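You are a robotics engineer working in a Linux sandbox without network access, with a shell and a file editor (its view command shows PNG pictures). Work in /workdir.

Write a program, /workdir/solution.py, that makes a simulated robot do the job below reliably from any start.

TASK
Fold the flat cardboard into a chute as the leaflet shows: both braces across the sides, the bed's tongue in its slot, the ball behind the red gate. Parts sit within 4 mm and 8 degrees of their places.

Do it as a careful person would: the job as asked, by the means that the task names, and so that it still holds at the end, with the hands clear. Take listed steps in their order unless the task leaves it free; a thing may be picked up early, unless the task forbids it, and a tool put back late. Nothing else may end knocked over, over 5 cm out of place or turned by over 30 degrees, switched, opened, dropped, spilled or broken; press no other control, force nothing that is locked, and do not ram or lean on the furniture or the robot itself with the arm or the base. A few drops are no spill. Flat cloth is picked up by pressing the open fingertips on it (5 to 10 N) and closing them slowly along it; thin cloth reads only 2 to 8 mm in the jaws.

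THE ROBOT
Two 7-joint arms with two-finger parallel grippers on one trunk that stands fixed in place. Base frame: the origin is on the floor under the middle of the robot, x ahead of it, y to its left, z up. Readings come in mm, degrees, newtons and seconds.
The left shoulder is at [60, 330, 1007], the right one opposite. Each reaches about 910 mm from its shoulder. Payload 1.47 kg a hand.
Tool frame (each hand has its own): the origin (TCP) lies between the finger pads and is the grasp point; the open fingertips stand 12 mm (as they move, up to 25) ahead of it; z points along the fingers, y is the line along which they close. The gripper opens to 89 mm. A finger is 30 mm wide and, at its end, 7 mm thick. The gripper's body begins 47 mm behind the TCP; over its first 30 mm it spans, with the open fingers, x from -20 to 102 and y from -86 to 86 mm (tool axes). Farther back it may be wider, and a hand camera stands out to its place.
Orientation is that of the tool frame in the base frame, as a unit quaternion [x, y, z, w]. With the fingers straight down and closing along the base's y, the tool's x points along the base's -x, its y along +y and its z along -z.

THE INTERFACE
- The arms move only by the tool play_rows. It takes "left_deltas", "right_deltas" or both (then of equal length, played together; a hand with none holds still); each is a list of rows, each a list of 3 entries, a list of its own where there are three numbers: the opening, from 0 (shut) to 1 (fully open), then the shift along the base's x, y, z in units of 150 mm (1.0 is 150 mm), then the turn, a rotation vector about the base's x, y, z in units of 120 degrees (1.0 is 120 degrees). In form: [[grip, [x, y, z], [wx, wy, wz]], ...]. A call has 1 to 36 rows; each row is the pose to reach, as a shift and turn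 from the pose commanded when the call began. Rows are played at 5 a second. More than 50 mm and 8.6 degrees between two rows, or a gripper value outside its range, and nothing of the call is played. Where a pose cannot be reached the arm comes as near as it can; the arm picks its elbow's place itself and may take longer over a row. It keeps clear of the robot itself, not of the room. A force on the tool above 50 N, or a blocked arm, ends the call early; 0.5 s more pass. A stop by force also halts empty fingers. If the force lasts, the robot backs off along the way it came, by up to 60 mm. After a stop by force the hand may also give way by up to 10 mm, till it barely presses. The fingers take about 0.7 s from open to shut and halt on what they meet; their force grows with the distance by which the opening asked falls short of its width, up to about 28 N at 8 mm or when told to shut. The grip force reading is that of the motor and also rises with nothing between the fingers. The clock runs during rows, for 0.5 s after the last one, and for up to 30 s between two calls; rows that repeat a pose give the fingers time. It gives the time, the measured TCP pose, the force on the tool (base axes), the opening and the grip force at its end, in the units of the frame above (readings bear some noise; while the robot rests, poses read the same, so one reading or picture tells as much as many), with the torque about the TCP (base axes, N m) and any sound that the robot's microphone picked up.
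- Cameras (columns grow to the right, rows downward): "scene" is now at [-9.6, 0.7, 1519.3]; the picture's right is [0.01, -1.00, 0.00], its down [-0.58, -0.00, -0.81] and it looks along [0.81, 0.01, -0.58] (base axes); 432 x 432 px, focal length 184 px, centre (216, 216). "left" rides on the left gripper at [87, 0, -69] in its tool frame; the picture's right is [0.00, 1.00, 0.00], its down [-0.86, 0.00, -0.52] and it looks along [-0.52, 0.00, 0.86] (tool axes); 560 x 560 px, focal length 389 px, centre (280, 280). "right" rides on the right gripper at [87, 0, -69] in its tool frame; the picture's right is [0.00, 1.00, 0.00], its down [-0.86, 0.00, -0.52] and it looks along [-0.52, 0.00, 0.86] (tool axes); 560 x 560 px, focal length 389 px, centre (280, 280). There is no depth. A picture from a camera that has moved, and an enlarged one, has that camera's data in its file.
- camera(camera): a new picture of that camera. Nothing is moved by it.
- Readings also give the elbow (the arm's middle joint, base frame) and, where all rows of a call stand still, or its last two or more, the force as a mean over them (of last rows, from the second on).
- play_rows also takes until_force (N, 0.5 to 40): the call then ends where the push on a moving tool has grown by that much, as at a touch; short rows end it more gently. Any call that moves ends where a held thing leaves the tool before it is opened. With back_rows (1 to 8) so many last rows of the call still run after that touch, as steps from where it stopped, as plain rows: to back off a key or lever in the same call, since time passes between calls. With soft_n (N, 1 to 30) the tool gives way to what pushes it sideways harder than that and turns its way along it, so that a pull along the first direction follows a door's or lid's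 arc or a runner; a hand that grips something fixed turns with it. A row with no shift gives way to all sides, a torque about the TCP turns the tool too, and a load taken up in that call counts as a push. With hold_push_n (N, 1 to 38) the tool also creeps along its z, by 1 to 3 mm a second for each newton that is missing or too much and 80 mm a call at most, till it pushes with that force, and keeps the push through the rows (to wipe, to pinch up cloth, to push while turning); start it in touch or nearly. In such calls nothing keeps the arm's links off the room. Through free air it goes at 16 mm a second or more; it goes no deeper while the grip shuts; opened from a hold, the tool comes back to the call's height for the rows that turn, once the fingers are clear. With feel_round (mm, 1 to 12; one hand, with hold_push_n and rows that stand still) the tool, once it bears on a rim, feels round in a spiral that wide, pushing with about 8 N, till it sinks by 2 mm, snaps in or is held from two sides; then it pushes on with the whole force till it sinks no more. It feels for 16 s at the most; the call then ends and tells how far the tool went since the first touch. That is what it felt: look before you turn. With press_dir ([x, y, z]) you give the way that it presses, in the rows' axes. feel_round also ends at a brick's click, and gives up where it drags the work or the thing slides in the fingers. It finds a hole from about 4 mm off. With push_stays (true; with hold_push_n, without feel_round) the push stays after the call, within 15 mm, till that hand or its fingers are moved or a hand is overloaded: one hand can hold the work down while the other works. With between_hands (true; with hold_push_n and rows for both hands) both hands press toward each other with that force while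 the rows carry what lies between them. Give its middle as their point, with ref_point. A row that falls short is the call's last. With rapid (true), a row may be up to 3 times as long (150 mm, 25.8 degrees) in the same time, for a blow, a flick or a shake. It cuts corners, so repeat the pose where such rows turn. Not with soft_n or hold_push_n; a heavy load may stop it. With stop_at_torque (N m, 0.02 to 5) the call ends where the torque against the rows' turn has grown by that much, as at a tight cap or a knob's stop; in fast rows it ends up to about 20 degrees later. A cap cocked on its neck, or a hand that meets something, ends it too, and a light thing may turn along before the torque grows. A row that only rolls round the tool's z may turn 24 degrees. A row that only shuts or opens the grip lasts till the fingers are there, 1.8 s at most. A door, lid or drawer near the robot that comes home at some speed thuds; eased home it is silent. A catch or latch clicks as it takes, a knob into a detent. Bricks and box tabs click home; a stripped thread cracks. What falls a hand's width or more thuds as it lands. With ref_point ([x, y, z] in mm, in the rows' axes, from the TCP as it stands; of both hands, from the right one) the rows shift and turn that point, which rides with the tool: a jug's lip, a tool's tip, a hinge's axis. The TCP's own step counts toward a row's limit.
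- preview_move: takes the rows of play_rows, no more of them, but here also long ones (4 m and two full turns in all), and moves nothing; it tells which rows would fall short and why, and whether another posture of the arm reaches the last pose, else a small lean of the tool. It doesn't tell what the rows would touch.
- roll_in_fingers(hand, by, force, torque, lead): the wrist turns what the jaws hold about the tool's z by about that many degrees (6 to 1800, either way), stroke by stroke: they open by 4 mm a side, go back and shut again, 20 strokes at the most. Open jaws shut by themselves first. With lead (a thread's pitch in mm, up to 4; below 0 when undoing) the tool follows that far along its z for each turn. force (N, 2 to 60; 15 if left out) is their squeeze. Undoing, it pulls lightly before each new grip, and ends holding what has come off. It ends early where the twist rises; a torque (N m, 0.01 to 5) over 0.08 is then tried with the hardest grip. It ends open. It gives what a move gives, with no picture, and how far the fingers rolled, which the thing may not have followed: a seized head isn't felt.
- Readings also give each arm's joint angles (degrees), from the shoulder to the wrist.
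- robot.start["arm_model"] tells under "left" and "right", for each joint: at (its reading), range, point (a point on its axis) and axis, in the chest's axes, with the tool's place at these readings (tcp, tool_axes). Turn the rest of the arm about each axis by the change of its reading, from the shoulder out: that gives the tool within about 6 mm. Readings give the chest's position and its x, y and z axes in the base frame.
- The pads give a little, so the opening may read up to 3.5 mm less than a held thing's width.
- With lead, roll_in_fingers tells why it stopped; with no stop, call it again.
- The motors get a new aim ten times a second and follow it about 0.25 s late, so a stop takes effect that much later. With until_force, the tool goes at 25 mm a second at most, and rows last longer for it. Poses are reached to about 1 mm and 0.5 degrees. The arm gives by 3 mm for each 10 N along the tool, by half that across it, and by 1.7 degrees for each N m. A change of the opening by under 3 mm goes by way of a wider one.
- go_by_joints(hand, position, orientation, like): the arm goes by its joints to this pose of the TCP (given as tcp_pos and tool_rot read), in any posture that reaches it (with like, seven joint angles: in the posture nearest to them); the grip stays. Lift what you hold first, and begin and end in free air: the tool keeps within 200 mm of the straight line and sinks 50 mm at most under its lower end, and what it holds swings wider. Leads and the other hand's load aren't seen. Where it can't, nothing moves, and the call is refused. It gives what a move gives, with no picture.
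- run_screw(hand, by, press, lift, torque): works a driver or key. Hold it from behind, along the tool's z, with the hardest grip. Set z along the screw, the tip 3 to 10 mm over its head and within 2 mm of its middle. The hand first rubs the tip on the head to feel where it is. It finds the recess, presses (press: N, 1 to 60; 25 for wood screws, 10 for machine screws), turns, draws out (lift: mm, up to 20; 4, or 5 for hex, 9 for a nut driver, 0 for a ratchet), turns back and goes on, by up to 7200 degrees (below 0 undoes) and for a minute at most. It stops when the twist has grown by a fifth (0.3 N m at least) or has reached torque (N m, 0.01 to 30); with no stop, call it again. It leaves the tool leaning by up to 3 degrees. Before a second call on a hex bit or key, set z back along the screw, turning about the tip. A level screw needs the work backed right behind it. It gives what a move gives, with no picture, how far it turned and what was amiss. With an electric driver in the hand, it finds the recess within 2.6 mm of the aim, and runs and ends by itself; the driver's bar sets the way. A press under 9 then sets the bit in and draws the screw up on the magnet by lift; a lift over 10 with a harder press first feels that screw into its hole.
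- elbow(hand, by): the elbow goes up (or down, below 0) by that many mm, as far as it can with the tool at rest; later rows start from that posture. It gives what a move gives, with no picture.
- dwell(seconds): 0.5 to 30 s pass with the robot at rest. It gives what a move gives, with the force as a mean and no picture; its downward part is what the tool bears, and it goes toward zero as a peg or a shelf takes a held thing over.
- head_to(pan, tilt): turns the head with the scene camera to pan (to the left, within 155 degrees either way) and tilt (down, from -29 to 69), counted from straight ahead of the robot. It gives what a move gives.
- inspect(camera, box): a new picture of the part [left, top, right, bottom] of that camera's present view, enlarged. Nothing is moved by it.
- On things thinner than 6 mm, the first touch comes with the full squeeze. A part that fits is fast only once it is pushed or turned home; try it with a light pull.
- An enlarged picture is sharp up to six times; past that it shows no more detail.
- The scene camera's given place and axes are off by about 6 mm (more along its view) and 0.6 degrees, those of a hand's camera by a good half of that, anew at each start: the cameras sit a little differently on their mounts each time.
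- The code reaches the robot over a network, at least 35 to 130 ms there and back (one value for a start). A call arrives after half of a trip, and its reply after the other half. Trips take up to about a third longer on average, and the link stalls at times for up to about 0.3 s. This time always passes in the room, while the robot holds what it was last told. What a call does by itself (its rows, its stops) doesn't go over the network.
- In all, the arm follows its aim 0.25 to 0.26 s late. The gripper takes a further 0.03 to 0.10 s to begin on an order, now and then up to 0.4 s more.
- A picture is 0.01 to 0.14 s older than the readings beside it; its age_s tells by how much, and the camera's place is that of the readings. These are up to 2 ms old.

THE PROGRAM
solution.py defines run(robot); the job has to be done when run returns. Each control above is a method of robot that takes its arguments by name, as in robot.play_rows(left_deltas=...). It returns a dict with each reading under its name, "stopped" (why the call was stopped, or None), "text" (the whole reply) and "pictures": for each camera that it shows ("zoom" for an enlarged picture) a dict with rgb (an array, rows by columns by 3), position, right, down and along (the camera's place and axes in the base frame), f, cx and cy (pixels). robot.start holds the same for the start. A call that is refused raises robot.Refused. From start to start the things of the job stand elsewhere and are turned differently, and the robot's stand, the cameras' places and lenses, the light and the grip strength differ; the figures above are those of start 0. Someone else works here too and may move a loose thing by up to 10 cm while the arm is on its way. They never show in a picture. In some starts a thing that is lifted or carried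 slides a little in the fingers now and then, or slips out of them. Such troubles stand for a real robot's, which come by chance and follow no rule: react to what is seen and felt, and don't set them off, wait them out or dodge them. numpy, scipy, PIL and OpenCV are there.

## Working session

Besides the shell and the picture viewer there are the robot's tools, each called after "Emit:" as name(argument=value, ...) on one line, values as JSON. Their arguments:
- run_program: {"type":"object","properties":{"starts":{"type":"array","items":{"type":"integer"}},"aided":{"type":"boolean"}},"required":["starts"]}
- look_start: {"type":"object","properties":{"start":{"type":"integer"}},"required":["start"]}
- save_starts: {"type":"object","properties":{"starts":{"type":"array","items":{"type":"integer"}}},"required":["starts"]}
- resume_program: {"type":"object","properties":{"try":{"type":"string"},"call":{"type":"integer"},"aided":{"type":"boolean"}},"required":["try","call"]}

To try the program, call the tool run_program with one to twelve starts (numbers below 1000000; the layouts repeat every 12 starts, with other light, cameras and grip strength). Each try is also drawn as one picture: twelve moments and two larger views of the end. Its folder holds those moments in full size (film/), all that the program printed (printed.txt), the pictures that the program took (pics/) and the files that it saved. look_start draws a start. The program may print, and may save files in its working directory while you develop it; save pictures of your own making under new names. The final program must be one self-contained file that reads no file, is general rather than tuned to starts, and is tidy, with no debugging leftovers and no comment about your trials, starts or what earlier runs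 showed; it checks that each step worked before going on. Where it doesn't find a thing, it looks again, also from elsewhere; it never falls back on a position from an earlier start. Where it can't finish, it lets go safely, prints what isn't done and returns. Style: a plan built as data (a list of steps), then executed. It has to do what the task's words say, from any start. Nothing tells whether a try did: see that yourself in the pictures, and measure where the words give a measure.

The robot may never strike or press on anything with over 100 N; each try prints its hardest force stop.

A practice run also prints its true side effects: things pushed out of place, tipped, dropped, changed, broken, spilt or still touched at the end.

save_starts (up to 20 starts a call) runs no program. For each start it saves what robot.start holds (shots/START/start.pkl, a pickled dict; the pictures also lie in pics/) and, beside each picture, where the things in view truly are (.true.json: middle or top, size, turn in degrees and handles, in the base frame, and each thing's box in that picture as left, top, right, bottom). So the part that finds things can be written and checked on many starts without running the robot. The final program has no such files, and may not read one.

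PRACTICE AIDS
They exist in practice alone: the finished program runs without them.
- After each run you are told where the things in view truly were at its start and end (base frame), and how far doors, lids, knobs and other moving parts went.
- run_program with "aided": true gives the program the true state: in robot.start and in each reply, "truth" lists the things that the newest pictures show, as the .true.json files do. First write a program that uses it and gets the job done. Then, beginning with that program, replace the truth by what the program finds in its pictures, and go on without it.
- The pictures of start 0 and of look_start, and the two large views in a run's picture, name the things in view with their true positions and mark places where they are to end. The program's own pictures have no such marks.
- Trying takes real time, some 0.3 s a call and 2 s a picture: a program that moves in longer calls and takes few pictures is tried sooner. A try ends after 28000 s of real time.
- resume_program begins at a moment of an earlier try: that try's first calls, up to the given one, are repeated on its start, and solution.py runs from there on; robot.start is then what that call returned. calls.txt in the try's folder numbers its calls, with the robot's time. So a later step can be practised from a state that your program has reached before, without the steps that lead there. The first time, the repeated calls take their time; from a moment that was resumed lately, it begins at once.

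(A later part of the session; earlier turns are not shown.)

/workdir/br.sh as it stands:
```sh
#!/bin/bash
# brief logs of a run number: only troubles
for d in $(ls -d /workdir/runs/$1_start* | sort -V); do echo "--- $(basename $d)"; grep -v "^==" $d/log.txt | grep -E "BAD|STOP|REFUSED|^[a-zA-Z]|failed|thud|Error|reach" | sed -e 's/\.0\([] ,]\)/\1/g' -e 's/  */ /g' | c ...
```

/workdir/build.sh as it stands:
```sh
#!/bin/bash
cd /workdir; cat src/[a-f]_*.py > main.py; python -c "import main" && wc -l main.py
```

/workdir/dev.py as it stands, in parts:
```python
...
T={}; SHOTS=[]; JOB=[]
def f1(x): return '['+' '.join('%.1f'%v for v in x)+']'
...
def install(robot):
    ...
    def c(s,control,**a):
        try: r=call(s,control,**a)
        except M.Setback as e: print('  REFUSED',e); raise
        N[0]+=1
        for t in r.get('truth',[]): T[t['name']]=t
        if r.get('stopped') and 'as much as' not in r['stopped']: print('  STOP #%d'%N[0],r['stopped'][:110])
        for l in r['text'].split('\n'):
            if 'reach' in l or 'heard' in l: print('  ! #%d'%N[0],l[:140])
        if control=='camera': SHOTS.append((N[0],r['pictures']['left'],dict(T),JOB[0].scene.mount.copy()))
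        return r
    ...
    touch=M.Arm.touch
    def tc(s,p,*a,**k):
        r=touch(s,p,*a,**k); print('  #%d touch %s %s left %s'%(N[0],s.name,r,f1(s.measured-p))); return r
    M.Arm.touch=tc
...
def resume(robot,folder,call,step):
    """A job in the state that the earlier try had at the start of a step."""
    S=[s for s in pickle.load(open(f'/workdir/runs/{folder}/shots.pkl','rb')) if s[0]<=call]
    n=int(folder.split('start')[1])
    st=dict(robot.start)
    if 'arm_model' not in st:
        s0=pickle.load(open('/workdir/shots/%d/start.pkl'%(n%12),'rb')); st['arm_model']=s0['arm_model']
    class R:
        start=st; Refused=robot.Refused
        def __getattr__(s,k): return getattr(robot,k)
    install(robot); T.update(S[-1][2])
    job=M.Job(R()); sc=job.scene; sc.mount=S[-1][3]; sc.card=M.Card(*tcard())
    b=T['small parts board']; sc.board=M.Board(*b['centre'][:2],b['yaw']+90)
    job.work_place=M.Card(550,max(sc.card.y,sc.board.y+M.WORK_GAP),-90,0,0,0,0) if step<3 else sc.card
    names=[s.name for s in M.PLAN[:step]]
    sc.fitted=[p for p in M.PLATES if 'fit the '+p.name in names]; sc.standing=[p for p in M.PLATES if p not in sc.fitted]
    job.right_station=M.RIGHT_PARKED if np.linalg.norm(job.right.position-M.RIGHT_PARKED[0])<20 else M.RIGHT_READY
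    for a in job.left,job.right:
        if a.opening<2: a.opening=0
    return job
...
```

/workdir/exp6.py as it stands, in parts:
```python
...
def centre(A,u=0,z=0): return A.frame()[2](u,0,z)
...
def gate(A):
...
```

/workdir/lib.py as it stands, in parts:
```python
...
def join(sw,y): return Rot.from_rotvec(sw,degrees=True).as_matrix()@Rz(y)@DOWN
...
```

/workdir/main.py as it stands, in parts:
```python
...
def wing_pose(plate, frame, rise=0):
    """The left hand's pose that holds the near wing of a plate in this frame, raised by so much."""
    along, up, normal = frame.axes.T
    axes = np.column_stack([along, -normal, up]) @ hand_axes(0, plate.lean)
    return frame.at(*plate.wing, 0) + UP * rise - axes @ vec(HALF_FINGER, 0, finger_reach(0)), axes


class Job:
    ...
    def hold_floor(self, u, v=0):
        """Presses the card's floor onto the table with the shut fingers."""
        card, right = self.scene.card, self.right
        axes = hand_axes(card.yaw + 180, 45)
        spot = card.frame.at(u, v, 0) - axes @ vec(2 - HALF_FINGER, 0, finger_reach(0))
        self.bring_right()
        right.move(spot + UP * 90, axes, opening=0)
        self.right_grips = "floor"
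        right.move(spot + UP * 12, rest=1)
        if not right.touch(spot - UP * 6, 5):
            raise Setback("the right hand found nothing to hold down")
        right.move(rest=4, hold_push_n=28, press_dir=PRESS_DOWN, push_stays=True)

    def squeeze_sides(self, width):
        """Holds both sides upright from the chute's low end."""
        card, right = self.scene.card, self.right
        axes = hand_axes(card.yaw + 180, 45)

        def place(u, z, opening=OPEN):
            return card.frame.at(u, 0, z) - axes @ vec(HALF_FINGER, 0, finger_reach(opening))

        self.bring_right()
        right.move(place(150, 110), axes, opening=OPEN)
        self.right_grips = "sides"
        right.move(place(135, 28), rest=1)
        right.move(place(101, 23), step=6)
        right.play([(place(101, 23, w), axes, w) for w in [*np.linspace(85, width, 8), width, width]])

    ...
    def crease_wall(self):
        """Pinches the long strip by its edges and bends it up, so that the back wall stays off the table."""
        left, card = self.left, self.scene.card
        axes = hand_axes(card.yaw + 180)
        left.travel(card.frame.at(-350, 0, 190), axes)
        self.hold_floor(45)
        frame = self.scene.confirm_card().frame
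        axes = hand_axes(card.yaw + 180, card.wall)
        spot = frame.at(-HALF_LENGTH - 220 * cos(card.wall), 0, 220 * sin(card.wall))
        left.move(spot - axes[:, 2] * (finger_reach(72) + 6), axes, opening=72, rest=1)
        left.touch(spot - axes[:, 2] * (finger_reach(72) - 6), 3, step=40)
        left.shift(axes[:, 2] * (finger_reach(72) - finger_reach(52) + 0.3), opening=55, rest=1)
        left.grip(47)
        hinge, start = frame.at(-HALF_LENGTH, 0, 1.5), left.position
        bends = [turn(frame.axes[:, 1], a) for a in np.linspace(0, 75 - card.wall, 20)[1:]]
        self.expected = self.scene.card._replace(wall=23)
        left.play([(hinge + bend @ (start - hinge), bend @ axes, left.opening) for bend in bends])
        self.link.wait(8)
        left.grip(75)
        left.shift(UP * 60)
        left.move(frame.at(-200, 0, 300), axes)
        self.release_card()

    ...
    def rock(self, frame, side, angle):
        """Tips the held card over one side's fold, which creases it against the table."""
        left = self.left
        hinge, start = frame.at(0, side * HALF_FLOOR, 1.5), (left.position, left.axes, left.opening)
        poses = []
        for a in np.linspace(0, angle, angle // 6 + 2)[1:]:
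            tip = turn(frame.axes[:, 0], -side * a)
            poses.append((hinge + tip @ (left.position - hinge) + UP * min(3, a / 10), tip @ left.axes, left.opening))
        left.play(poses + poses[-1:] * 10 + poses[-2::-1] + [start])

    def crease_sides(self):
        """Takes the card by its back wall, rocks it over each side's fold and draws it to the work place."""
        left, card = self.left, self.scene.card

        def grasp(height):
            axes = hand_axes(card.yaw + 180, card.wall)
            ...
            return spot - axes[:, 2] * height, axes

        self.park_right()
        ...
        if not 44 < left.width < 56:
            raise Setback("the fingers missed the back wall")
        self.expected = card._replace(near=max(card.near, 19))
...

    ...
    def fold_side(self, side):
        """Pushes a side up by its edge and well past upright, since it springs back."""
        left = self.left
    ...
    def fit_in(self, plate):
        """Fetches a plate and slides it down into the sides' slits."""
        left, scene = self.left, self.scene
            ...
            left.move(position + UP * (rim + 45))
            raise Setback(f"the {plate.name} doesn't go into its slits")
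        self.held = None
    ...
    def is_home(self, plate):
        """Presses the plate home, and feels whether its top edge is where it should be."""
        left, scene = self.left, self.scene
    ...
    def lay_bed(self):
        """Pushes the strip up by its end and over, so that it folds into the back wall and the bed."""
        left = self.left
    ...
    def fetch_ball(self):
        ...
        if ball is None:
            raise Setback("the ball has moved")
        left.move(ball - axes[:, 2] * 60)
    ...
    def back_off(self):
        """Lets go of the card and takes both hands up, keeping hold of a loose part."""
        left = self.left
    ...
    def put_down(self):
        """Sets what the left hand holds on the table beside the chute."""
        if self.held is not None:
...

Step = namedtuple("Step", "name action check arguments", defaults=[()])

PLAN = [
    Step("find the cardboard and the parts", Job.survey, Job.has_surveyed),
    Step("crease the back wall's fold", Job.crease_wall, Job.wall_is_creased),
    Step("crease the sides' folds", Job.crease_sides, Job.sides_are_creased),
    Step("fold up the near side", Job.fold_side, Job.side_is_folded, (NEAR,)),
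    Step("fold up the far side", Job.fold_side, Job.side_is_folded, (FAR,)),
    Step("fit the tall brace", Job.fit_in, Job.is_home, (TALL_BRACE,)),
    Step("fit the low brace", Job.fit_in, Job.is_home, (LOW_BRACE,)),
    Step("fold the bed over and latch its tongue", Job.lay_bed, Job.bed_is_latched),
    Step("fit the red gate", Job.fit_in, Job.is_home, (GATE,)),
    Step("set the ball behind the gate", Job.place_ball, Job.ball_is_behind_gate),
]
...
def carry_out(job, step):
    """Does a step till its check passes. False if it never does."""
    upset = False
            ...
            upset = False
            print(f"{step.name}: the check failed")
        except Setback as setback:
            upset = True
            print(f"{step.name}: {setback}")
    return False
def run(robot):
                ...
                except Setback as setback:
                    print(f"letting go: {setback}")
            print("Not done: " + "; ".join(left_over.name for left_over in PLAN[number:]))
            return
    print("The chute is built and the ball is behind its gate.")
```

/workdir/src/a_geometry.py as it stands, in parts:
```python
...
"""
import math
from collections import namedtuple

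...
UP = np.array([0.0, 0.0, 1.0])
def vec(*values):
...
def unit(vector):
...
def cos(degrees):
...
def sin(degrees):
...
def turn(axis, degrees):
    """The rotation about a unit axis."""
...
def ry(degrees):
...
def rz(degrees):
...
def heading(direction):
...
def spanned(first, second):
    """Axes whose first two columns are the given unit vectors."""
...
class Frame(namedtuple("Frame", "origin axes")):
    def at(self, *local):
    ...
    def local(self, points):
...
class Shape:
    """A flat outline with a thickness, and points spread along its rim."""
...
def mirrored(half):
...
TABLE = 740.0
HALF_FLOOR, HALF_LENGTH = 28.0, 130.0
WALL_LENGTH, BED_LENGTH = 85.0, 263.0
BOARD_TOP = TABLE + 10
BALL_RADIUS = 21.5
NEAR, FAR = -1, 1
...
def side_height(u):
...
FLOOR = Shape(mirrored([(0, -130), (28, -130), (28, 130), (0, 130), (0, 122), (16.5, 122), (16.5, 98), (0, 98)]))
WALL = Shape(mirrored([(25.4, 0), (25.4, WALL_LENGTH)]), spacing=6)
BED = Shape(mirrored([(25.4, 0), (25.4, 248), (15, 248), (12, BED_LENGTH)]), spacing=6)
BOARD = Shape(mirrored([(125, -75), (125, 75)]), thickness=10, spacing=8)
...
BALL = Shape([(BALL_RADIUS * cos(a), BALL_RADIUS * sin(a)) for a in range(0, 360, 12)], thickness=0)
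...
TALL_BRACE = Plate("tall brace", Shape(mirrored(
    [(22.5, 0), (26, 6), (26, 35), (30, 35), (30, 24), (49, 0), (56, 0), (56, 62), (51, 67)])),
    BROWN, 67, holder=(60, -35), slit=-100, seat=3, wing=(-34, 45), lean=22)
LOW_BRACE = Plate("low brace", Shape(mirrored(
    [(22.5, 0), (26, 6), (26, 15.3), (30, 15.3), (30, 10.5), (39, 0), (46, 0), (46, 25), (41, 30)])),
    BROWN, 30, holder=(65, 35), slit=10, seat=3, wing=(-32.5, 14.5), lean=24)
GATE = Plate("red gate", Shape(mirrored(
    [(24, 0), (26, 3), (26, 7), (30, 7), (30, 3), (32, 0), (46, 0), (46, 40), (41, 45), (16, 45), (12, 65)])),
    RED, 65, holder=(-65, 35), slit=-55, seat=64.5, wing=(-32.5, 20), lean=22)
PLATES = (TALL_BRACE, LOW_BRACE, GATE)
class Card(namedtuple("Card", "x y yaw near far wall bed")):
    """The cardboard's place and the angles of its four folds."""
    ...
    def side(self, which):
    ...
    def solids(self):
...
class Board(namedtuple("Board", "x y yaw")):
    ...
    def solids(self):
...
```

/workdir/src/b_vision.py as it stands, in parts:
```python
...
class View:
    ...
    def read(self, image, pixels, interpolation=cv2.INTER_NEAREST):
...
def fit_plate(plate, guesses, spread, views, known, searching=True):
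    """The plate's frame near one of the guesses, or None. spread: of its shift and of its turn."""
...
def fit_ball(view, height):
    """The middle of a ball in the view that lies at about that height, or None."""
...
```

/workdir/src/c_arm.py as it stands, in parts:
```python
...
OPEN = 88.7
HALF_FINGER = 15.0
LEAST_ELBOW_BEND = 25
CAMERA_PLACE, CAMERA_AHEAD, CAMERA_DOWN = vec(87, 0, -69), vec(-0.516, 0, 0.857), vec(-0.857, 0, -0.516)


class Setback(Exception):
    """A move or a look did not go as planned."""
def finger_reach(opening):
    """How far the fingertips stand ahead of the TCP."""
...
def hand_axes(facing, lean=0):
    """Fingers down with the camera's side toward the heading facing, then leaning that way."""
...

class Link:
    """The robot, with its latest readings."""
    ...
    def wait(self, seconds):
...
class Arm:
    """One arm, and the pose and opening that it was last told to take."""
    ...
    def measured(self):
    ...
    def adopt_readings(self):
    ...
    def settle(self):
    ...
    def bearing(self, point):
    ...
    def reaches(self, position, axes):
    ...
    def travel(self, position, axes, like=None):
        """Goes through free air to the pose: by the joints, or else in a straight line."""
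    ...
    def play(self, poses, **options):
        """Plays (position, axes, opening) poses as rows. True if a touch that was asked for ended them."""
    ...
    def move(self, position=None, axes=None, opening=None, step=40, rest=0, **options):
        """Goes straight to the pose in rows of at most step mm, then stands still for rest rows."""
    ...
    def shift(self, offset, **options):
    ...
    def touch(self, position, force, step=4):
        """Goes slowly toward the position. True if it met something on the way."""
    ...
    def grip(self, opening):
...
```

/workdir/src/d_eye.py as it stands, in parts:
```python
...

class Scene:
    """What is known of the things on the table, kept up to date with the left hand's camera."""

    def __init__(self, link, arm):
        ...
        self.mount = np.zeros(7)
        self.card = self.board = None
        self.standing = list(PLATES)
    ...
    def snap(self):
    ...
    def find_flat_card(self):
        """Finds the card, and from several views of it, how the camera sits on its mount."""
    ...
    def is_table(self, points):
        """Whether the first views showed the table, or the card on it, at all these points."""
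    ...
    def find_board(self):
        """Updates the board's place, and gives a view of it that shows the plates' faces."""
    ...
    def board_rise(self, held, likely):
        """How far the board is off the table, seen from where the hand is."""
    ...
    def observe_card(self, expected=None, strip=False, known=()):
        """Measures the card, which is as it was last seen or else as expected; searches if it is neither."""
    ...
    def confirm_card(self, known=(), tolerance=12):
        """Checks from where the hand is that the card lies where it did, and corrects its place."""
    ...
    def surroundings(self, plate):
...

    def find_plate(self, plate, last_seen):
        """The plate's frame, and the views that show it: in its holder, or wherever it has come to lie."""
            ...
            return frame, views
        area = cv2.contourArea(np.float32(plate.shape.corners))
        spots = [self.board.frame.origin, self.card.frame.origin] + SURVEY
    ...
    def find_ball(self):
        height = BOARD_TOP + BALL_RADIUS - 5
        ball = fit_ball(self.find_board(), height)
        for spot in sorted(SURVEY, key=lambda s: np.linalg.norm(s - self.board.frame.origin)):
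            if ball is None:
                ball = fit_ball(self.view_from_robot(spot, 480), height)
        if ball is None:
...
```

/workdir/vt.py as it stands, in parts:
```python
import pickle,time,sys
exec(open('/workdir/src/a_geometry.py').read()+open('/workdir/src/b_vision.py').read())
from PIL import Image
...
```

```bash
cd /workdir; cat > src/e_job.py <<'E'


# ----------------------------------------------------------------------------------- the job

# The hands' stations: place, axes, and for the right one a posture that keeps its elbow in from the wall.
LEFT_PARKED = vec(480, 380, 1100), hand_axes(0, 15)
RIGHT_TUCKED = vec(450, -200, 1080), hand_axes(150), (15, -12, 0, 112, 0, 80, -132)
RIGHT_PARKED = vec(335, -290, 1080), hand_axes(150), (-10, -38, 16, 132, 9, 86, -146)
RIGHT_READY = vec(500, -20, 980), hand_axes(90, 45), (23, 10, 0, 115, 57, 51, -104)

CREASE_X, WORK_X = 610, 550     # the card is creased at most so far ahead, and built up so far ahead
WORK_GAP = 320                  # and so far to the left of the board
PRESS_DOWN = [0, 0, -1]


def wing_pose(plate, frame, lean, rise=0):
    """The left hand's pose that holds the near wing of a plate in this frame, raised by so much."""
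    along, up, normal = frame.axes.T
    axes = np.column_stack([along, -normal, up]) @ hand_axes(0, lean)
    return frame.at(*plate.wing, 0) + UP * rise - axes @ vec(HALF_FINGER, 0, finger_reach(0)), axes


def edge_grasps(plate, frame, obstacles):
    """Ways to pinch a lying plate by its top and bottom edges as (tips, axes, width), the clearest first."""
    along = frame.axes[:, 0]
    closing = unit(np.cross(UP, along))
    rim = frame.origin + plate.shape.points @ frame.axes.T[:2]
    rated = []
    for offset, sign, lean in itertools.product((0, 10, -10, 20, -20, 32, -32), (1, -1), (0, 12, -12, 24, -24)):
        between = rim[abs(plate.shape.points[:, 0] - offset) < HALF_FINGER - 2]
        across = between @ closing
        level = spanned(sign * along, -sign * closing)
        tips = frame.at(offset, 0, 0)
        tips = tips + closing * ((across.max() + across.min()) / 2 - tips @ closing)
        tips = tips + level[:, 2] * (np.max((between - tips) @ level[:, 2]) + 1.5)
        axes = level @ ry(lean)
        tips = tips + axes[:, 0] * HALF_FINGER * np.sign(lean) * 0.5 - level[:, 2] * HALF_FINGER * sin(abs(lean)) * 1.5
        width = np.ptp(across) + 2
        room = min(clearance(Frame(tips, axes).local(obstacles), width + PINCH_MARGIN), 3)
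        rated.append((room - abs(offset) / 25 - abs(lean) / 10, (tips, axes, width)))
    return [grasp for score, grasp in sorted(rated, key=lambda item: -item[0]) if score > -6]


class Job:
    def __init__(self, robot):
        self.link = Link(robot)
        self.left, self.right = Arm(self.link, "left"), Arm(self.link, "right")
        self.scene = Scene(self.link, self.left)
        self.right_station = None
        self.right_grips = None     # "floor" or "sides" while the right hand steadies the card
        self.held = None            # the plate or ball in the left hand
        self.lean = 0               # of the left hand against the plate that it holds
        self.expected = None        # the card as the last action should have left it
        self.last_held_at = None
        self.crease_place = self.work_place = None

    # ---- the right hand steadies the card

    def park_right(self):
        self.release_card()
        if self.right_station is None:
            self.right.travel(*RIGHT_TUCKED)
        if self.right_station is not RIGHT_PARKED:
            self.right.travel(*RIGHT_PARKED)
            self.right_station = RIGHT_PARKED

    def bring_right(self):
        if self.right_station is not RIGHT_READY:
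            self.right_station = RIGHT_READY
            self.right.travel(*RIGHT_READY)

    def hold_floor(self, u, v=0):
        """Presses the card's floor onto the table with the shut fingers."""
        card, right = self.scene.card, self.right
        axes = hand_axes(card.yaw + 180, 45)
        spot = card.frame.at(u, v, 0) - axes @ vec(2 - HALF_FINGER, 0, finger_reach(0))
        self.bring_right()
        right.move(spot + UP * 90, axes, opening=0)
        self.right_grips = "floor"
        right.move(spot + UP * 12, rest=1)
        if not right.touch(spot - UP * 6, 5):
            raise Setback("the right hand found nothing to hold down")
        right.move(rest=4, hold_push_n=28, press_dir=PRESS_DOWN, push_stays=True)

    def at_low_end(self, u, z, opening=OPEN):
        """The right hand's pose with a finger to each side of the chute."""
        card = self.scene.card
        axes = hand_axes(card.yaw + 180, 45)
        return card.frame.at(u, 0, z) - axes @ vec(HALF_FINGER, 0, finger_reach(opening)), axes, opening

    def squeeze_sides(self, width):
        """Holds both sides upright from the chute's low end."""
        right = self.right
        self.bring_right()
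        right.move(*self.at_low_end(150, 110))
        self.right_grips = "sides"
        right.move(*self.at_low_end(135, 28), rest=1)
        right.move(*self.at_low_end(101, 23), step=6)
        right.play([self.at_low_end(101, 23, w) for w in [*np.linspace(85, width, 8), width, width]])

    def release_card(self):
        right, grips = self.right, self.right_grips
        self.right_grips = None
        if grips == "floor":
            right.shift(UP * 34, step=7)
            right.settle()
            right.shift(self.scene.card.frame.axes @ vec(150, 0, 70))
        elif grips == "sides":
            right.move(*self.at_low_end(101, 23), rest=2)
            right.move(*self.at_low_end(140, 30), step=8)
            right.move(*self.at_low_end(195, 115))

    # ---- finding the work

    def survey(self):
        scene = self.scene
        self.left.travel(*LEFT_PARKED)
        self.park_right()
        scene.find_flat_card()
        scene.find_board()
        y = max(scene.card.y, scene.board.y + WORK_GAP)
        for x in range(WORK_X, CREASE_X, 5):
            if scene.is_table(vec(*[(x - HALF_FLOOR - 8, y + along, TABLE) for along in range(-130, 131, 26)])):
                break
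        self.work_place = Card(x, y, -90, 0, 0, 0, 0)
        self.crease_place = self.work_place._replace(x=float(np.clip(scene.card.x, x, CREASE_X)))

    def has_surveyed(self):
        return self.work_place is not None

    def observe(self, strip=False):
        expected, self.expected = self.expected, None
        return self.scene.observe_card(expected, strip, self.held_solids())

    def slide_card(self):
        """Slides the flat card under the fingertips to where both hands reach it well."""
        left, card, goal = self.left, self.scene.card, self.crease_place

        def pose(place, z):
            return place.frame.at(-85, 0, z + finger_reach(55)), hand_axes(place.yaw + 90)

        left.travel(*pose(card, 150))
        card = self.scene.confirm_card()
        left.move(*pose(card, 12), opening=55, rest=1)
        left.touch(pose(card, -5)[0], 3)
        left.move(rest=2, hold_push_n=8, press_dir=PRESS_DOWN)
        self.expected = Card(*goal[:3], *card[3:])
        position, axes = pose(goal, 0)
        left.move(vec(*position[:2], left.position[2]), axes, step=8, hold_push_n=8, press_dir=PRESS_DOWN)
        left.shift(UP * 30, step=6)
        left.shift(UP * 100)

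    def card_is_placed(self):
        card = self.observe()
        return math.dist(card[:2], self.crease_place[:2]) < 20 and abs(card.yaw - self.crease_place.yaw) < 9

    # ---- folding the sides

    def crease_wall(self):
        """Pinches the long strip by its edges and bends it up, so that the back wall stays off the table."""
        left, card = self.left, self.scene.card
        left.travel(card.frame.at(-350, 0, 190), hand_axes(card.yaw + 180))
        self.hold_floor(75)
        card = self.scene.confirm_card()
        axes = hand_axes(card.yaw + 180, card.wall)
        hinge = card.frame.at(-HALF_LENGTH, 0, 1.5)
        left.pinch(card.frame.at(-HALF_LENGTH - 220 * cos(card.wall), 0, 220 * sin(card.wall)), axes, STRIP_WIDTH, 20)
        bends = [turn(card.frame.axes[:, 1], a) for a in np.linspace(0, 75 - card.wall, 20)[1:]]
        self.expected = card._replace(wall=23)
        left.play([(hinge + bend @ (left.position - hinge), bend @ axes, left.opening) for bend in bends])
        self.link.wait(8)
        left.grip(75)
        left.shift(UP * 60)
        left.move(card.frame.at(-200, 0, 300), axes)
        self.release_card()

    def wall_is_creased(self):
        return self.observe(strip=True).wall > 15

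    def rock(self, frame, side, angle):
        """Tips the held card over one side's fold, which creases it against the table."""
        left = self.left
        hinge, start = frame.at(0, side * HALF_FLOOR, 1.5), (left.position, left.axes, left.opening)
        poses = []
        for a in np.linspace(0, angle, angle // 6 + 2)[1:]:
            tip = turn(frame.axes[:, 0], -side * a)
            poses.append((hinge + tip @ (left.position - hinge) + UP * min(3, a / 10), tip @ left.axes, left.opening))
        left.play(poses + poses[-1:] * 10 + poses[-2::-1] + [start])

    def crease_sides(self):
        """Takes the card by its back wall, rocks it over each side's fold and draws it to the work place."""
        left, card = self.left, self.scene.card

        def grasp(height):
            axes = hand_axes(card.yaw + 180, card.wall)
            spot = card.frame.at(-HALF_LENGTH - 58 * cos(card.wall), 0, 1.5 + 58 * sin(card.wall))
            return spot - axes[:, 2] * height, axes

        self.park_right()
        left.travel(*grasp(130))
        card = self.scene.confirm_card()
        left.move(*grasp(9), opening=75, step=20, rest=1)
        left.grip(30)
        if not 44 < left.width < 56:
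            raise Setback("the fingers missed the back wall")
        self.expected = card._replace(near=max(card.near, 19))
        if card.near < 13:
            self.rock(card.frame, NEAR, 50)
        goal = self.work_place.frame
        swing = goal.axes @ card.frame.axes.T
        self.expected = Card(*self.work_place[:3], self.expected.near, max(card.far, 17), card.wall, card.bed)
        left.move(goal.origin + swing @ (left.position - card.frame.origin) + UP, swing @ left.axes, step=12)
        left.shift(-UP)
        if card.far < 13:
            self.rock(goal, FAR, 43)
        left.grip(75)
        left.shift(left.axes[:, 2] * -100)

    def sides_are_creased(self):
        card = self.observe()
        return min(card.near, card.far) >= 13 and math.dist(card[:2], self.work_place[:2]) < 25

    def fold_side(self, side):
        """Pushes a side up by its edge and well past upright, since it springs back."""
        left = self.left
        self.hold_floor(80, -side * 12)
        card = self.scene.confirm_card()
        u, first = -30, card.side(side)
        radius = side_height(u - 6)
        axes = hand_axes(card.yaw + 90 - side * 10)

        def place(out, z):
            return card.frame.at(u, side * (HALF_FLOOR + HALF_FINGER + out), z + finger_reach(0))

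        def height(angle):
            return 3 + 0.85 * radius * (sin(angle) - sin(min(first, 18)))

        left.move(place(radius * cos(first) + 8, 170), axes, opening=0)
        left.move(place(radius * cos(first) + 8, min(height(first), 58)))
        self.expected = card._replace(**{"near" if side == NEAR else "far": 68})
        if first < 58:
            left.move(place(radius * cos(first) + 1, height(first)))
            left.play([(place(radius * cos(a) - 1 - 5 * (a - first) / (60 - first), height(a)), axes, 0)
                       for a in np.linspace(first, 60, 19)[1:]])
        left.move(place(0, 58), step=8)
        left.touch(place(-45, 58), 2.5, step=8)
        self.link.wait(20)
        left.move(place(35, 70), step=15)
        left.move(place(50, 180), step=20)
        self.release_card()

    def side_is_folded(self, side):
        return self.observe().side(side) > 61

    # ---- taking up a brace or the gate

    def held_solids(self):
        if self.held not in PLATES:
            return []
        position, axes = wing_pose(self.held, Frame(np.zeros(3), np.eye(3)), self.lean)
        swing = self.left.axes @ axes.T
        return [(self.held.shape, Frame(self.left.position - swing @ position, swing))]

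    def hand_is_empty(self):
        return self.left.width < (2 * BALL_RADIUS - 6 if self.held is BALL else 1.5)

    def check_hold(self):
        if self.hand_is_empty():
            raise Setback("the left hand is empty")
        self.last_held_at = self.left.position

    def grip_wing(self, plate, frame, views):
        """Takes hold of an upright plate by its near wing."""
        left = self.left
        if frame.axes[0, 0] < 0:
            frame = Frame(frame.origin, frame.axes * (-1, 1, -1))
        above = plate.height - plate.wing[1] + 45
        for self.lean in range(plate.lean, 49, 2):
            if all(left.reaches(*wing_pose(plate, frame, self.lean, rise)) for rise in (above, 0)):
                break
        left.travel(*wing_pose(plate, frame, self.lean, above))
        left.move(opening=26)
        frame = self.scene.confirm_plate(plate, frame, views)
        along, _, normal = frame.axes.T
        if abs(normal[2]) < sin(6):
            # A plate that is held askew, or leaning away from the board's middle, jams in its holder.
            inward = np.sign(normal @ (self.scene.board.frame.origin - frame.origin))
            normal = unit(normal * (1, 1, 0) - UP * sin(0.5) * inward)
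            along = unit(along - normal * (along @ normal))
            up = np.cross(normal, along)
            frame = Frame(frame.at(0, plate.wing[1], 0) - up * plate.wing[1], spanned(along, up))
        left.move(*wing_pose(plate, frame, self.lean), step=15, rest=1)
        left.grip(0)
        self.held = plate
        self.check_hold()

    def lift_from_holder(self):
        left = self.left
        left.shift(UP * 16, step=4)
        left.shift(UP * 14)
        if self.scene.board_rise(self.held_solids(), 30) > 10:
            left.shift(UP * -30, step=4)
            left.grip(26)
            raise Setback("the part sticks in its holder")
        left.shift(UP * 50, step=20)

    @property
    def clear_spot(self):
        """The free strip of table between the chute and the board."""
        card, board = self.scene.card, self.scene.board
        return vec(max(card.x, self.work_place.x + 20), (card.y - HALF_LENGTH + board.y + 85) / 2, TABLE)

    def lay_out(self, plate, frame):
        """Picks a fallen plate up by its edges and lays it flat on the clear spot."""
        grasps = edge_grasps(plate, frame, self.scene.obstacles(plate))
        for arm, (tips, axes, width) in itertools.product((self.left, self.right), grasps[:12]):
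            if all(arm.reaches(tips - axes[:, 2] * back, axes) for back in (110, 20)):
                break
        else:
            raise Setback(f"the {plate.name} lies where it can't be pinched")
        if arm is self.right:
            self.left.travel(*LEFT_PARKED)
            self.bring_right()
        arm.travel(tips - axes[:, 2] * 110, axes)
        arm.pinch(tips, axes, width)
        arm.shift(axes[:, 2] * -90, step=10)
        lean = np.degrees(np.arcsin(axes[2, 0]))
        facing = 0 if axes[0, 0] > -0.3 else 180
        arm.travel(self.clear_spot + UP * 150, hand_axes(facing, lean))
        self.last_held_at = self.clear_spot
        arm.move(self.clear_spot + UP * 60)
        arm.touch(self.clear_spot + UP * 10, 3)
        arm.grip(min(width + 16, OPEN))
        arm.shift(UP * 160)
        self.park_right()

    def hand_over(self, plate, frame):
        """The right hand pinches the flat plate by its edges and holds it upright for the left."""
        right = self.right
        axes = hand_axes(heading(frame.axes[:, 1]) - 90)
        offset = 6
        tips = frame.at(0, plate.height / 2, 0) * (1, 1, 0) + UP * TABLE + axes[:, 0] * offset
        self.left.travel(*LEFT_PARKED)
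        self.bring_right()
        right.travel(tips - axes[:, 2] * 150, axes)
        right.pinch(tips, axes, plate.height)
        right.shift(UP * 150, step=15)
        tips = self.clear_spot + UP * 200
        axes = turn((1, 0, 0), 80) @ hand_axes(0)
        right.travel(tips - axes[:, 2] * finger_reach(right.width), axes)
        upright = spanned(axes[:, 0], -axes[:, 1])
        self.grip_wing(plate, Frame(tips - upright @ vec(offset, plate.height / 2, -1.5), upright), [])
        right.grip(min(plate.height + 16, OPEN))
        right.shift(axes[:, 2] * -80, step=20)
        self.park_right()

    def fetch(self, plate):
        self.park_right()
        for _ in range(3):
            frame, views = self.scene.find_plate(plate, self.last_held_at)
            middle = frame.at(0, plate.height / 2, 0)
            if frame.axes[2, 1] > cos(40):
                self.grip_wing(plate, frame, views)
                return self.lift_from_holder()
            if abs(frame.axes[2, 2]) > cos(7) and math.dist(middle, self.clear_spot) < 45:
                return self.hand_over(plate, frame)
            self.lay_out(plate, frame)
        raise Setback(f"the {plate.name} can't be taken up")

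    # ---- fitting a brace or the gate

    def fit_in(self, plate):
        """Fetches a plate and slides it down into the sides' slits."""
        left, scene = self.left, self.scene

        def over_slits(rise, along=0, across=0):
            seat = scene.card.seat(plate)
            return wing_pose(plate, Frame(seat.at(along, 0, across), seat.axes), self.lean, rise)

        if self.held is not plate:
            self.fetch(plate)
        self.check_hold()
        left.move(*over_slits(max(plate.drop + 45, 140 - plate.seat)), step=25)
        if not scene.fitted:
            scene.confirm_card(self.held_solids())
            self.squeeze_sides(58)
            scene.card = scene.card._replace(near=90, far=90)
        left.move(*over_slits(plate.drop + 45))
        scene.confirm_card(self.held_solids())
        for along, across in ((0, 0), (0, 3), (0, -3), (5, 0), (-5, 0)):
            self.check_hold()
            seated, _ = over_slits(0, along, across)
            left.move(*over_slits(plate.drop + 22, along, across), rest=1)
            left.touch(seated, 6, step=5)
            if left.position[2] - seated[2] < 24:
                break
            left.move(*over_slits(plate.drop + 22, along, across), step=10)
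        else:
            raise Setback(f"the {plate.name} doesn't go into its slits")
        self.held = None
        left.grip(20)
        left.shift(left.axes[:, 2] * -40)
        left.shift(UP * 150)
        self.park_right()

    def is_home(self, plate):
        """Presses the plate home, and feels whether its top edge is where it should be."""
        left, scene = self.left, self.scene
        if self.held is plate:
            self.observe()
            return False
        scene.fitted.append(plate)
        try:
            card = self.observe()
        finally:
            scene.fitted.remove(plate)
        top = card.seat(plate).at(0, plate.height + finger_reach(0), 0)
        above = card.frame.at(plate.slit, 0, 240)
        left.travel(above, hand_axes(card.yaw + 90))
        left.move(opening=0)
        left.move(top + UP * (plate.drop + 15), rest=1)
        left.touch(top - UP * 8, 4)
        home = abs(left.measured[2] - top[2]) < 3.5 and min(card.near, card.far) > 83
        left.move(above)
        if home:
            scene.fitted.append(plate)
            scene.standing.remove(plate)
            self.last_held_at = None
        return home

    # ---- the bed

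    def lay_bed(self):
        """Pushes the strip up by its end and over, so that it folds into the back wall and the bed."""
        left = self.left
        self.hold_floor(75)
        card = self.observe(strip=True)
        axes = hand_axes(card.yaw + 180)

        def place(u, z):
            return card.frame.at(u - HALF_FINGER, 0, z + finger_reach(0))

        def sweep(centre, angles, radii, drop=0):
            left.play([(place(centre[0] - r * cos(a), centre[1] + r * sin(a) - drop), axes, 6)
                       for a, r in zip(angles, radii)])

        slope = card.wall + card.bed
        end = WALL_LENGTH * vec(cos(card.wall), sin(card.wall)) + BED_LENGTH * vec(cos(slope), sin(slope))
        first, length = heading(end), np.linalg.norm(end)
        self.expected = card._replace(wall=71, bed=60)
        left.travel(place(-HALF_LENGTH - end[0] - 15, end[1] + 70), axes)
        left.move(place(-HALF_LENGTH - end[0] - 15, end[1] - 30), opening=6)
        if first < 112:
            angles = np.linspace(first, 112, 36)
            sweep((-HALF_LENGTH, 0), angles, length - np.interp(angles, (24, 60, 90), (1, 13, 23)), drop=30)
        wall_top = (-100, 81)
        sweep(wall_top, np.linspace(112, 140, 16), np.linspace(200, 150, 16))
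        self.release_card()
        sweep(wall_top, np.linspace(140, 190, 20), [150] * 20)
        left.touch(left.position - UP * 40, 3)
        self.scene.card = card._replace(wall=112, bed=85)
        self.scene.confirm_card(tolerance=25)
        self.latch_tongue(-1, [25] + [4] * 7, 11)

    def latch_tongue(self, way, strokes, beyond):
        """Draws the bed along under the fingers till its tongue clicks into the slot, and a little beyond."""
        left, along = self.left, self.scene.card.frame.axes[:, 0]

        def draw(distance, force):
            left.shift(along * way * distance, step=2.5, hold_push_n=force, press_dir=PRESS_DOWN)

        self.squeeze_sides(56)
        left.heard_click = False
        for stroke in strokes:
            if not left.heard_click:
                draw(stroke, 4)
        draw(beyond, 5)
        self.scene.card = self.scene.card._replace(wall=90, bed=109)
        left.shift(UP * 30, step=5)
        left.shift(UP * 150)
        self.park_right()

    def tongue_looks_home(self):
        card = self.scene.card
        return -3.3 < card.wall - 90 < 5 and abs(card.wall + card.bed - 199) < 7

    def bed_is_latched(self):
        self.observe()
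        self.scene.latched |= self.tongue_looks_home()
        return self.tongue_looks_home()

    def reseat_tongue(self):
        """Presses the bed down and latches it again, should its tongue have come out."""
        left, card = self.left, self.scene.card
        if not self.tongue_looks_home():
            left.travel(card.frame.at(40, 0, 220), hand_axes(card.yaw + 180))
            left.move(card.frame.at(40, 0, 90), opening=6)
            left.touch(card.frame.at(40, 0, 40), 3)
            self.latch_tongue(1 if card.wall < 90 else -1, [3] * 8, 5)

    # ---- the ball

    def fetch_ball(self):
        left = self.left
        self.park_right()
        ball = self.scene.find_ball()
        for lean in (25, 35, 45):
            axes = hand_axes(left.bearing(ball), lean)
            if left.reaches(ball, axes):
                break
        left.travel(ball - axes[:, 2] * 110, axes)
        left.move(opening=72)
        ball = fit_ball(self.scene.snap(), ball[2])
        if ball is None:
            raise Setback("the ball has moved")
        left.move(ball - axes[:, 2] * 60)
        left.move(ball - axes[:, 2] * 6, step=15, rest=1)
        left.grip(30)
        self.held = BALL
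        self.check_hold()
        left.shift(axes[:, 2] * -20 + UP * 100, step=20)

    def place_ball(self):
        """Sets the ball down lightly on the bed behind the gate; a push would unlatch the tongue."""
        left, card = self.left, self.scene.card
        if self.held is not BALL:
            self.fetch_ball()
        self.check_hold()
        left.move(card.frame.at(-96, 0, 220), hand_axes(card.yaw + 90), step=25)
        frame = self.scene.confirm_card().frame
        self.check_hold()
        left.move(frame.at(-96, 0, 130), step=20, rest=1)
        left.touch(frame.at(-96, 0, 110), 2, step=1.5)
        self.held = None
        left.grip(50)
        left.shift(UP * 60, step=10)
        left.shift(UP * 100)

    def ball_is_behind_gate(self):
        card = self.observe()
        ball = None if self.held is BALL else fit_ball(self.scene.snap(), TABLE + 93)
        if ball is None:
            return False
        u, v, _ = card.frame.local(ball)
        return -110 < u < GATE.slit and abs(v) < 15

    # ---- after a setback

    def back_off(self):
        """Lets go of the card and takes both hands up, keeping hold of a loose part."""
        left = self.left
        left.adopt_readings()
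        if self.held is not None and (self.hand_is_empty() or left.opening > left.width):
            self.held = None
        if self.held is None and left.width > 1.5:
            left.grip(min(left.width + 20, OPEN))
        for arm in (left,) if self.right_grips else (left, self.right):
            arm.adopt_readings()
            arm.rise_to(TABLE + 220)
        self.park_right()

    def put_down(self):
        """Sets what the left hand holds on the table beside the chute."""
        if self.held is not None:
            left = self.left
            left.move(self.clear_spot + UP * 220)
            left.touch(self.clear_spot, 3, step=8)
            self.held = None
            left.grip(OPEN)
            left.shift(UP * 150)


Step = namedtuple("Step", "name action check arguments", defaults=[()])

PLAN = [
    Step("find the cardboard and the parts", Job.survey, Job.has_surveyed),
    Step("slide the cardboard within reach", Job.slide_card, Job.card_is_placed),
    Step("crease the back wall's fold", Job.crease_wall, Job.wall_is_creased),
    Step("crease the sides' folds", Job.crease_sides, Job.sides_are_creased),
    Step("fold up the near side", Job.fold_side, Job.side_is_folded, (NEAR,)),
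    Step("fold up the far side", Job.fold_side, Job.side_is_folded, (FAR,)),
    Step("fit the tall brace", Job.fit_in, Job.is_home, (TALL_BRACE,)),
    Step("fit the low brace", Job.fit_in, Job.is_home, (LOW_BRACE,)),
    Step("fold the bed over and latch its tongue", Job.lay_bed, Job.bed_is_latched),
    Step("fit the red gate", Job.fit_in, Job.is_home, (GATE,)),
    Step("set the ball behind the gate", Job.place_ball, Job.ball_is_behind_gate),
    Step("see that the tongue is still in its slot", Job.reseat_tongue, Job.bed_is_latched),
]
ATTEMPTS = 6


def carry_out(job, step):
    """Does a step till its check passes. False if it never does."""
    upset = False
    for _ in range(ATTEMPTS):
        try:
            if upset:
                job.back_off()
                if step.check(job, *step.arguments):
                    return True
            step.action(job, *step.arguments)
            if step.check(job, *step.arguments):
                return True
            upset = False
            print(f"{step.name}: the check failed")
        except Setback as setback:
            upset = True
            print(f"{step.name}: {setback}")
    return False


def run(robot):
    job = Job(robot)
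    for number, step in enumerate(PLAN):
        if not carry_out(job, step):
            for let_go in (job.back_off, job.put_down):
                try:
                    let_go()
                except Setback as setback:
                    print(f"letting go: {setback}")
            print("Not done: " + "; ".join(left_over.name for left_over in PLAN[number:]))
            return
    print("The chute is built and the ball is behind its gate.")
E
python - <<'E'
def rep(a,b):
    global s
    assert s.count(a)==1,(s.count(a),a)
    s=s.replace(a,b)
s=open('src/a_geometry.py').read()
rep("import math\n","import itertools\nimport math\n")
rep("WALL_LENGTH, BED_LENGTH = 85.0, 263.0","WALL_LENGTH, BED_LENGTH, STRIP_WIDTH = 85.0, 263.0, 50.8")
rep("Shape(mirrored([(25.4, 0), (25.4, WALL_LENGTH)])","Shape(mirrored([(STRIP_WIDTH / 2, 0), (STRIP_WIDTH / 2, WALL_LENGTH)])")
rep("[(25.4, 0), (25.4, 248),","[(STRIP_WIDTH / 2, 0), (STRIP_WIDTH / 2, 248),")
open('src/a_geometry.py','w').write(s)
s=open('src/c_arm.py').read()
rep("LEAST_ELBOW_BEND = 25\n","LEAST_ELBOW_BEND = 25\nPINCH_MARGIN = 12\n")
rep("""class Link:""",'''def clearance(points, opening):
    """How far the gripper keeps from points, given in its axes from between the fingertips; below 0 it hits them."""
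    x, y, back = points[:, 0], abs(points[:, 1]), -points[:, 2]
    fingers = np.max([abs(x) - HALF_FINGER, opening / 2 - y, y - opening / 2 - 7 - 0.5 * back, 4.5 - back], 0)
    body = np.max([-20 - x, x - 102, y - np.where(x < 35, 86, 45), 60 - back], 0)
    return min(fingers.min(), body.min())


class Link:''')
s+='''
    def pinch(self, tips, axes, width, margin=PINCH_MARGIN):
        """Sets the fingertips down at tips to both sides of something flat, and closes them along the surface."""
        down, wide = axes[:, 2], min(width + margin, OPEN)
        self.move(tips - down * (finger_reach(wide) + 8), axes, opening=wide, step=25, rest=1)
        self.touch(tips - down * (finger_reach(wide) - 5), 3)
        self.shift(down * (finger_reach(wide) - finger_reach(width + 1) + 0.3), opening=width + 4, rest=1)
        self.grip(width - 4)
        if self.width < width - 3.5:
            self.grip(wide)
            raise Setback(f"the {self.name} hand's pinch missed")

    def rise_to(self, height):
        """Goes straight up, or also inward where the arm's reach calls for it."""
        if self.position[2] < height:
            goal = vec(*self.position[:2], height)
            inward = (self.shoulder - goal) * (0.1, 0.1, 0)
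            self.move(goal if self.reaches(goal, self.axes) else goal + inward, step=12)
'''
open('src/c_arm.py','w').write(s)
s=open('src/d_eye.py').read()
rep("""    def find_plate(self, plate, last_seen):""",'''    def obstacles(self, plate):
        """Points on all that stands around the plate."""
        points = [frame.origin + shape.points @ frame.axes.T[:2] + frame.axes[:, 2] * shape.thickness * depth
                  for shape, frame in self.surroundings(plate) + self.board.solids() for depth in (-0.5, 0, 0.5)]
        if self.ball is not None:
            points += [self.ball + BALL.points @ spanned(rz(a)[:, 0], UP).T[:2] for a in range(0, 180, 20)]
        return np.vstack(points)

    def confirm_plate(self, plate, frame, views):
        """Checks from where the hand is that the plate stands where it did, and corrects its frame."""
        found = fit_plate(plate, [frame], (2, 2, 0.5, 1, 1, 1), views + [self.snap()], self.surroundings(plate), False)
        if not found:
            raise Setback(f"the {plate.name} has moved")
        return found

    def find_plate(self, plate, last_seen):''')
rep("""        self.card = self.board = None""","""        self.card = self.board = self.ball = None""")
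rep("""        area = cv2.contourArea""","""        self.ball = fit_ball(views[0], BALL_HEIGHT)
        last_seen = self.board.frame.origin if last_seen is None else last_seen
        area = cv2.contourArea""")
rep("""        height = BOARD_TOP + BALL_RADIUS - 5
        ball = fit_ball(self.find_board(), height)""","""        ball = fit_ball(self.find_board(), BALL_HEIGHT)""")
rep("""480), height)""","""480), BALL_HEIGHT)""")
rep("""

class Scene:""","""BALL_HEIGHT = TABLE + BALL_RADIUS + 5    # between lying on the table and on the board


class Scene:""")
open('src/d_eye.py','w').write(s)
s=open('dev.py').read()
s=s.replace("if step<3 else","if step<4 else").replace("""    def tc(s,p,*a,**k):
        r=touch(s,p,*a,**k); print('  #%d touch %s %s left %s'%(N[0],s.name,r,f1(s.measured-p))); return r""","""    def tc(s,p,*a,**k):
        r=touch(s,p,*a,**k); print('  #%d touch %s %s left %s w%.1f'%(N[0],s.name,r,f1(s.measured-p),s.width)); return r""")
s=s.replace("""        if control=='camera':""","""        for h in('left','right'):
            if np.linalg.norm(r.get(h+'_wrist_force',0))>36: print('  FORCE #%d'%N[0],h,r[h+'_wrist_force'])
        if control=='camera':""")
open('dev.py','w').write(s)
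E
sed -i 's/BAD|STOP/BAD|FORCE|STOP/' br.sh; ./build.sh
```

```text
1444 main.py
```

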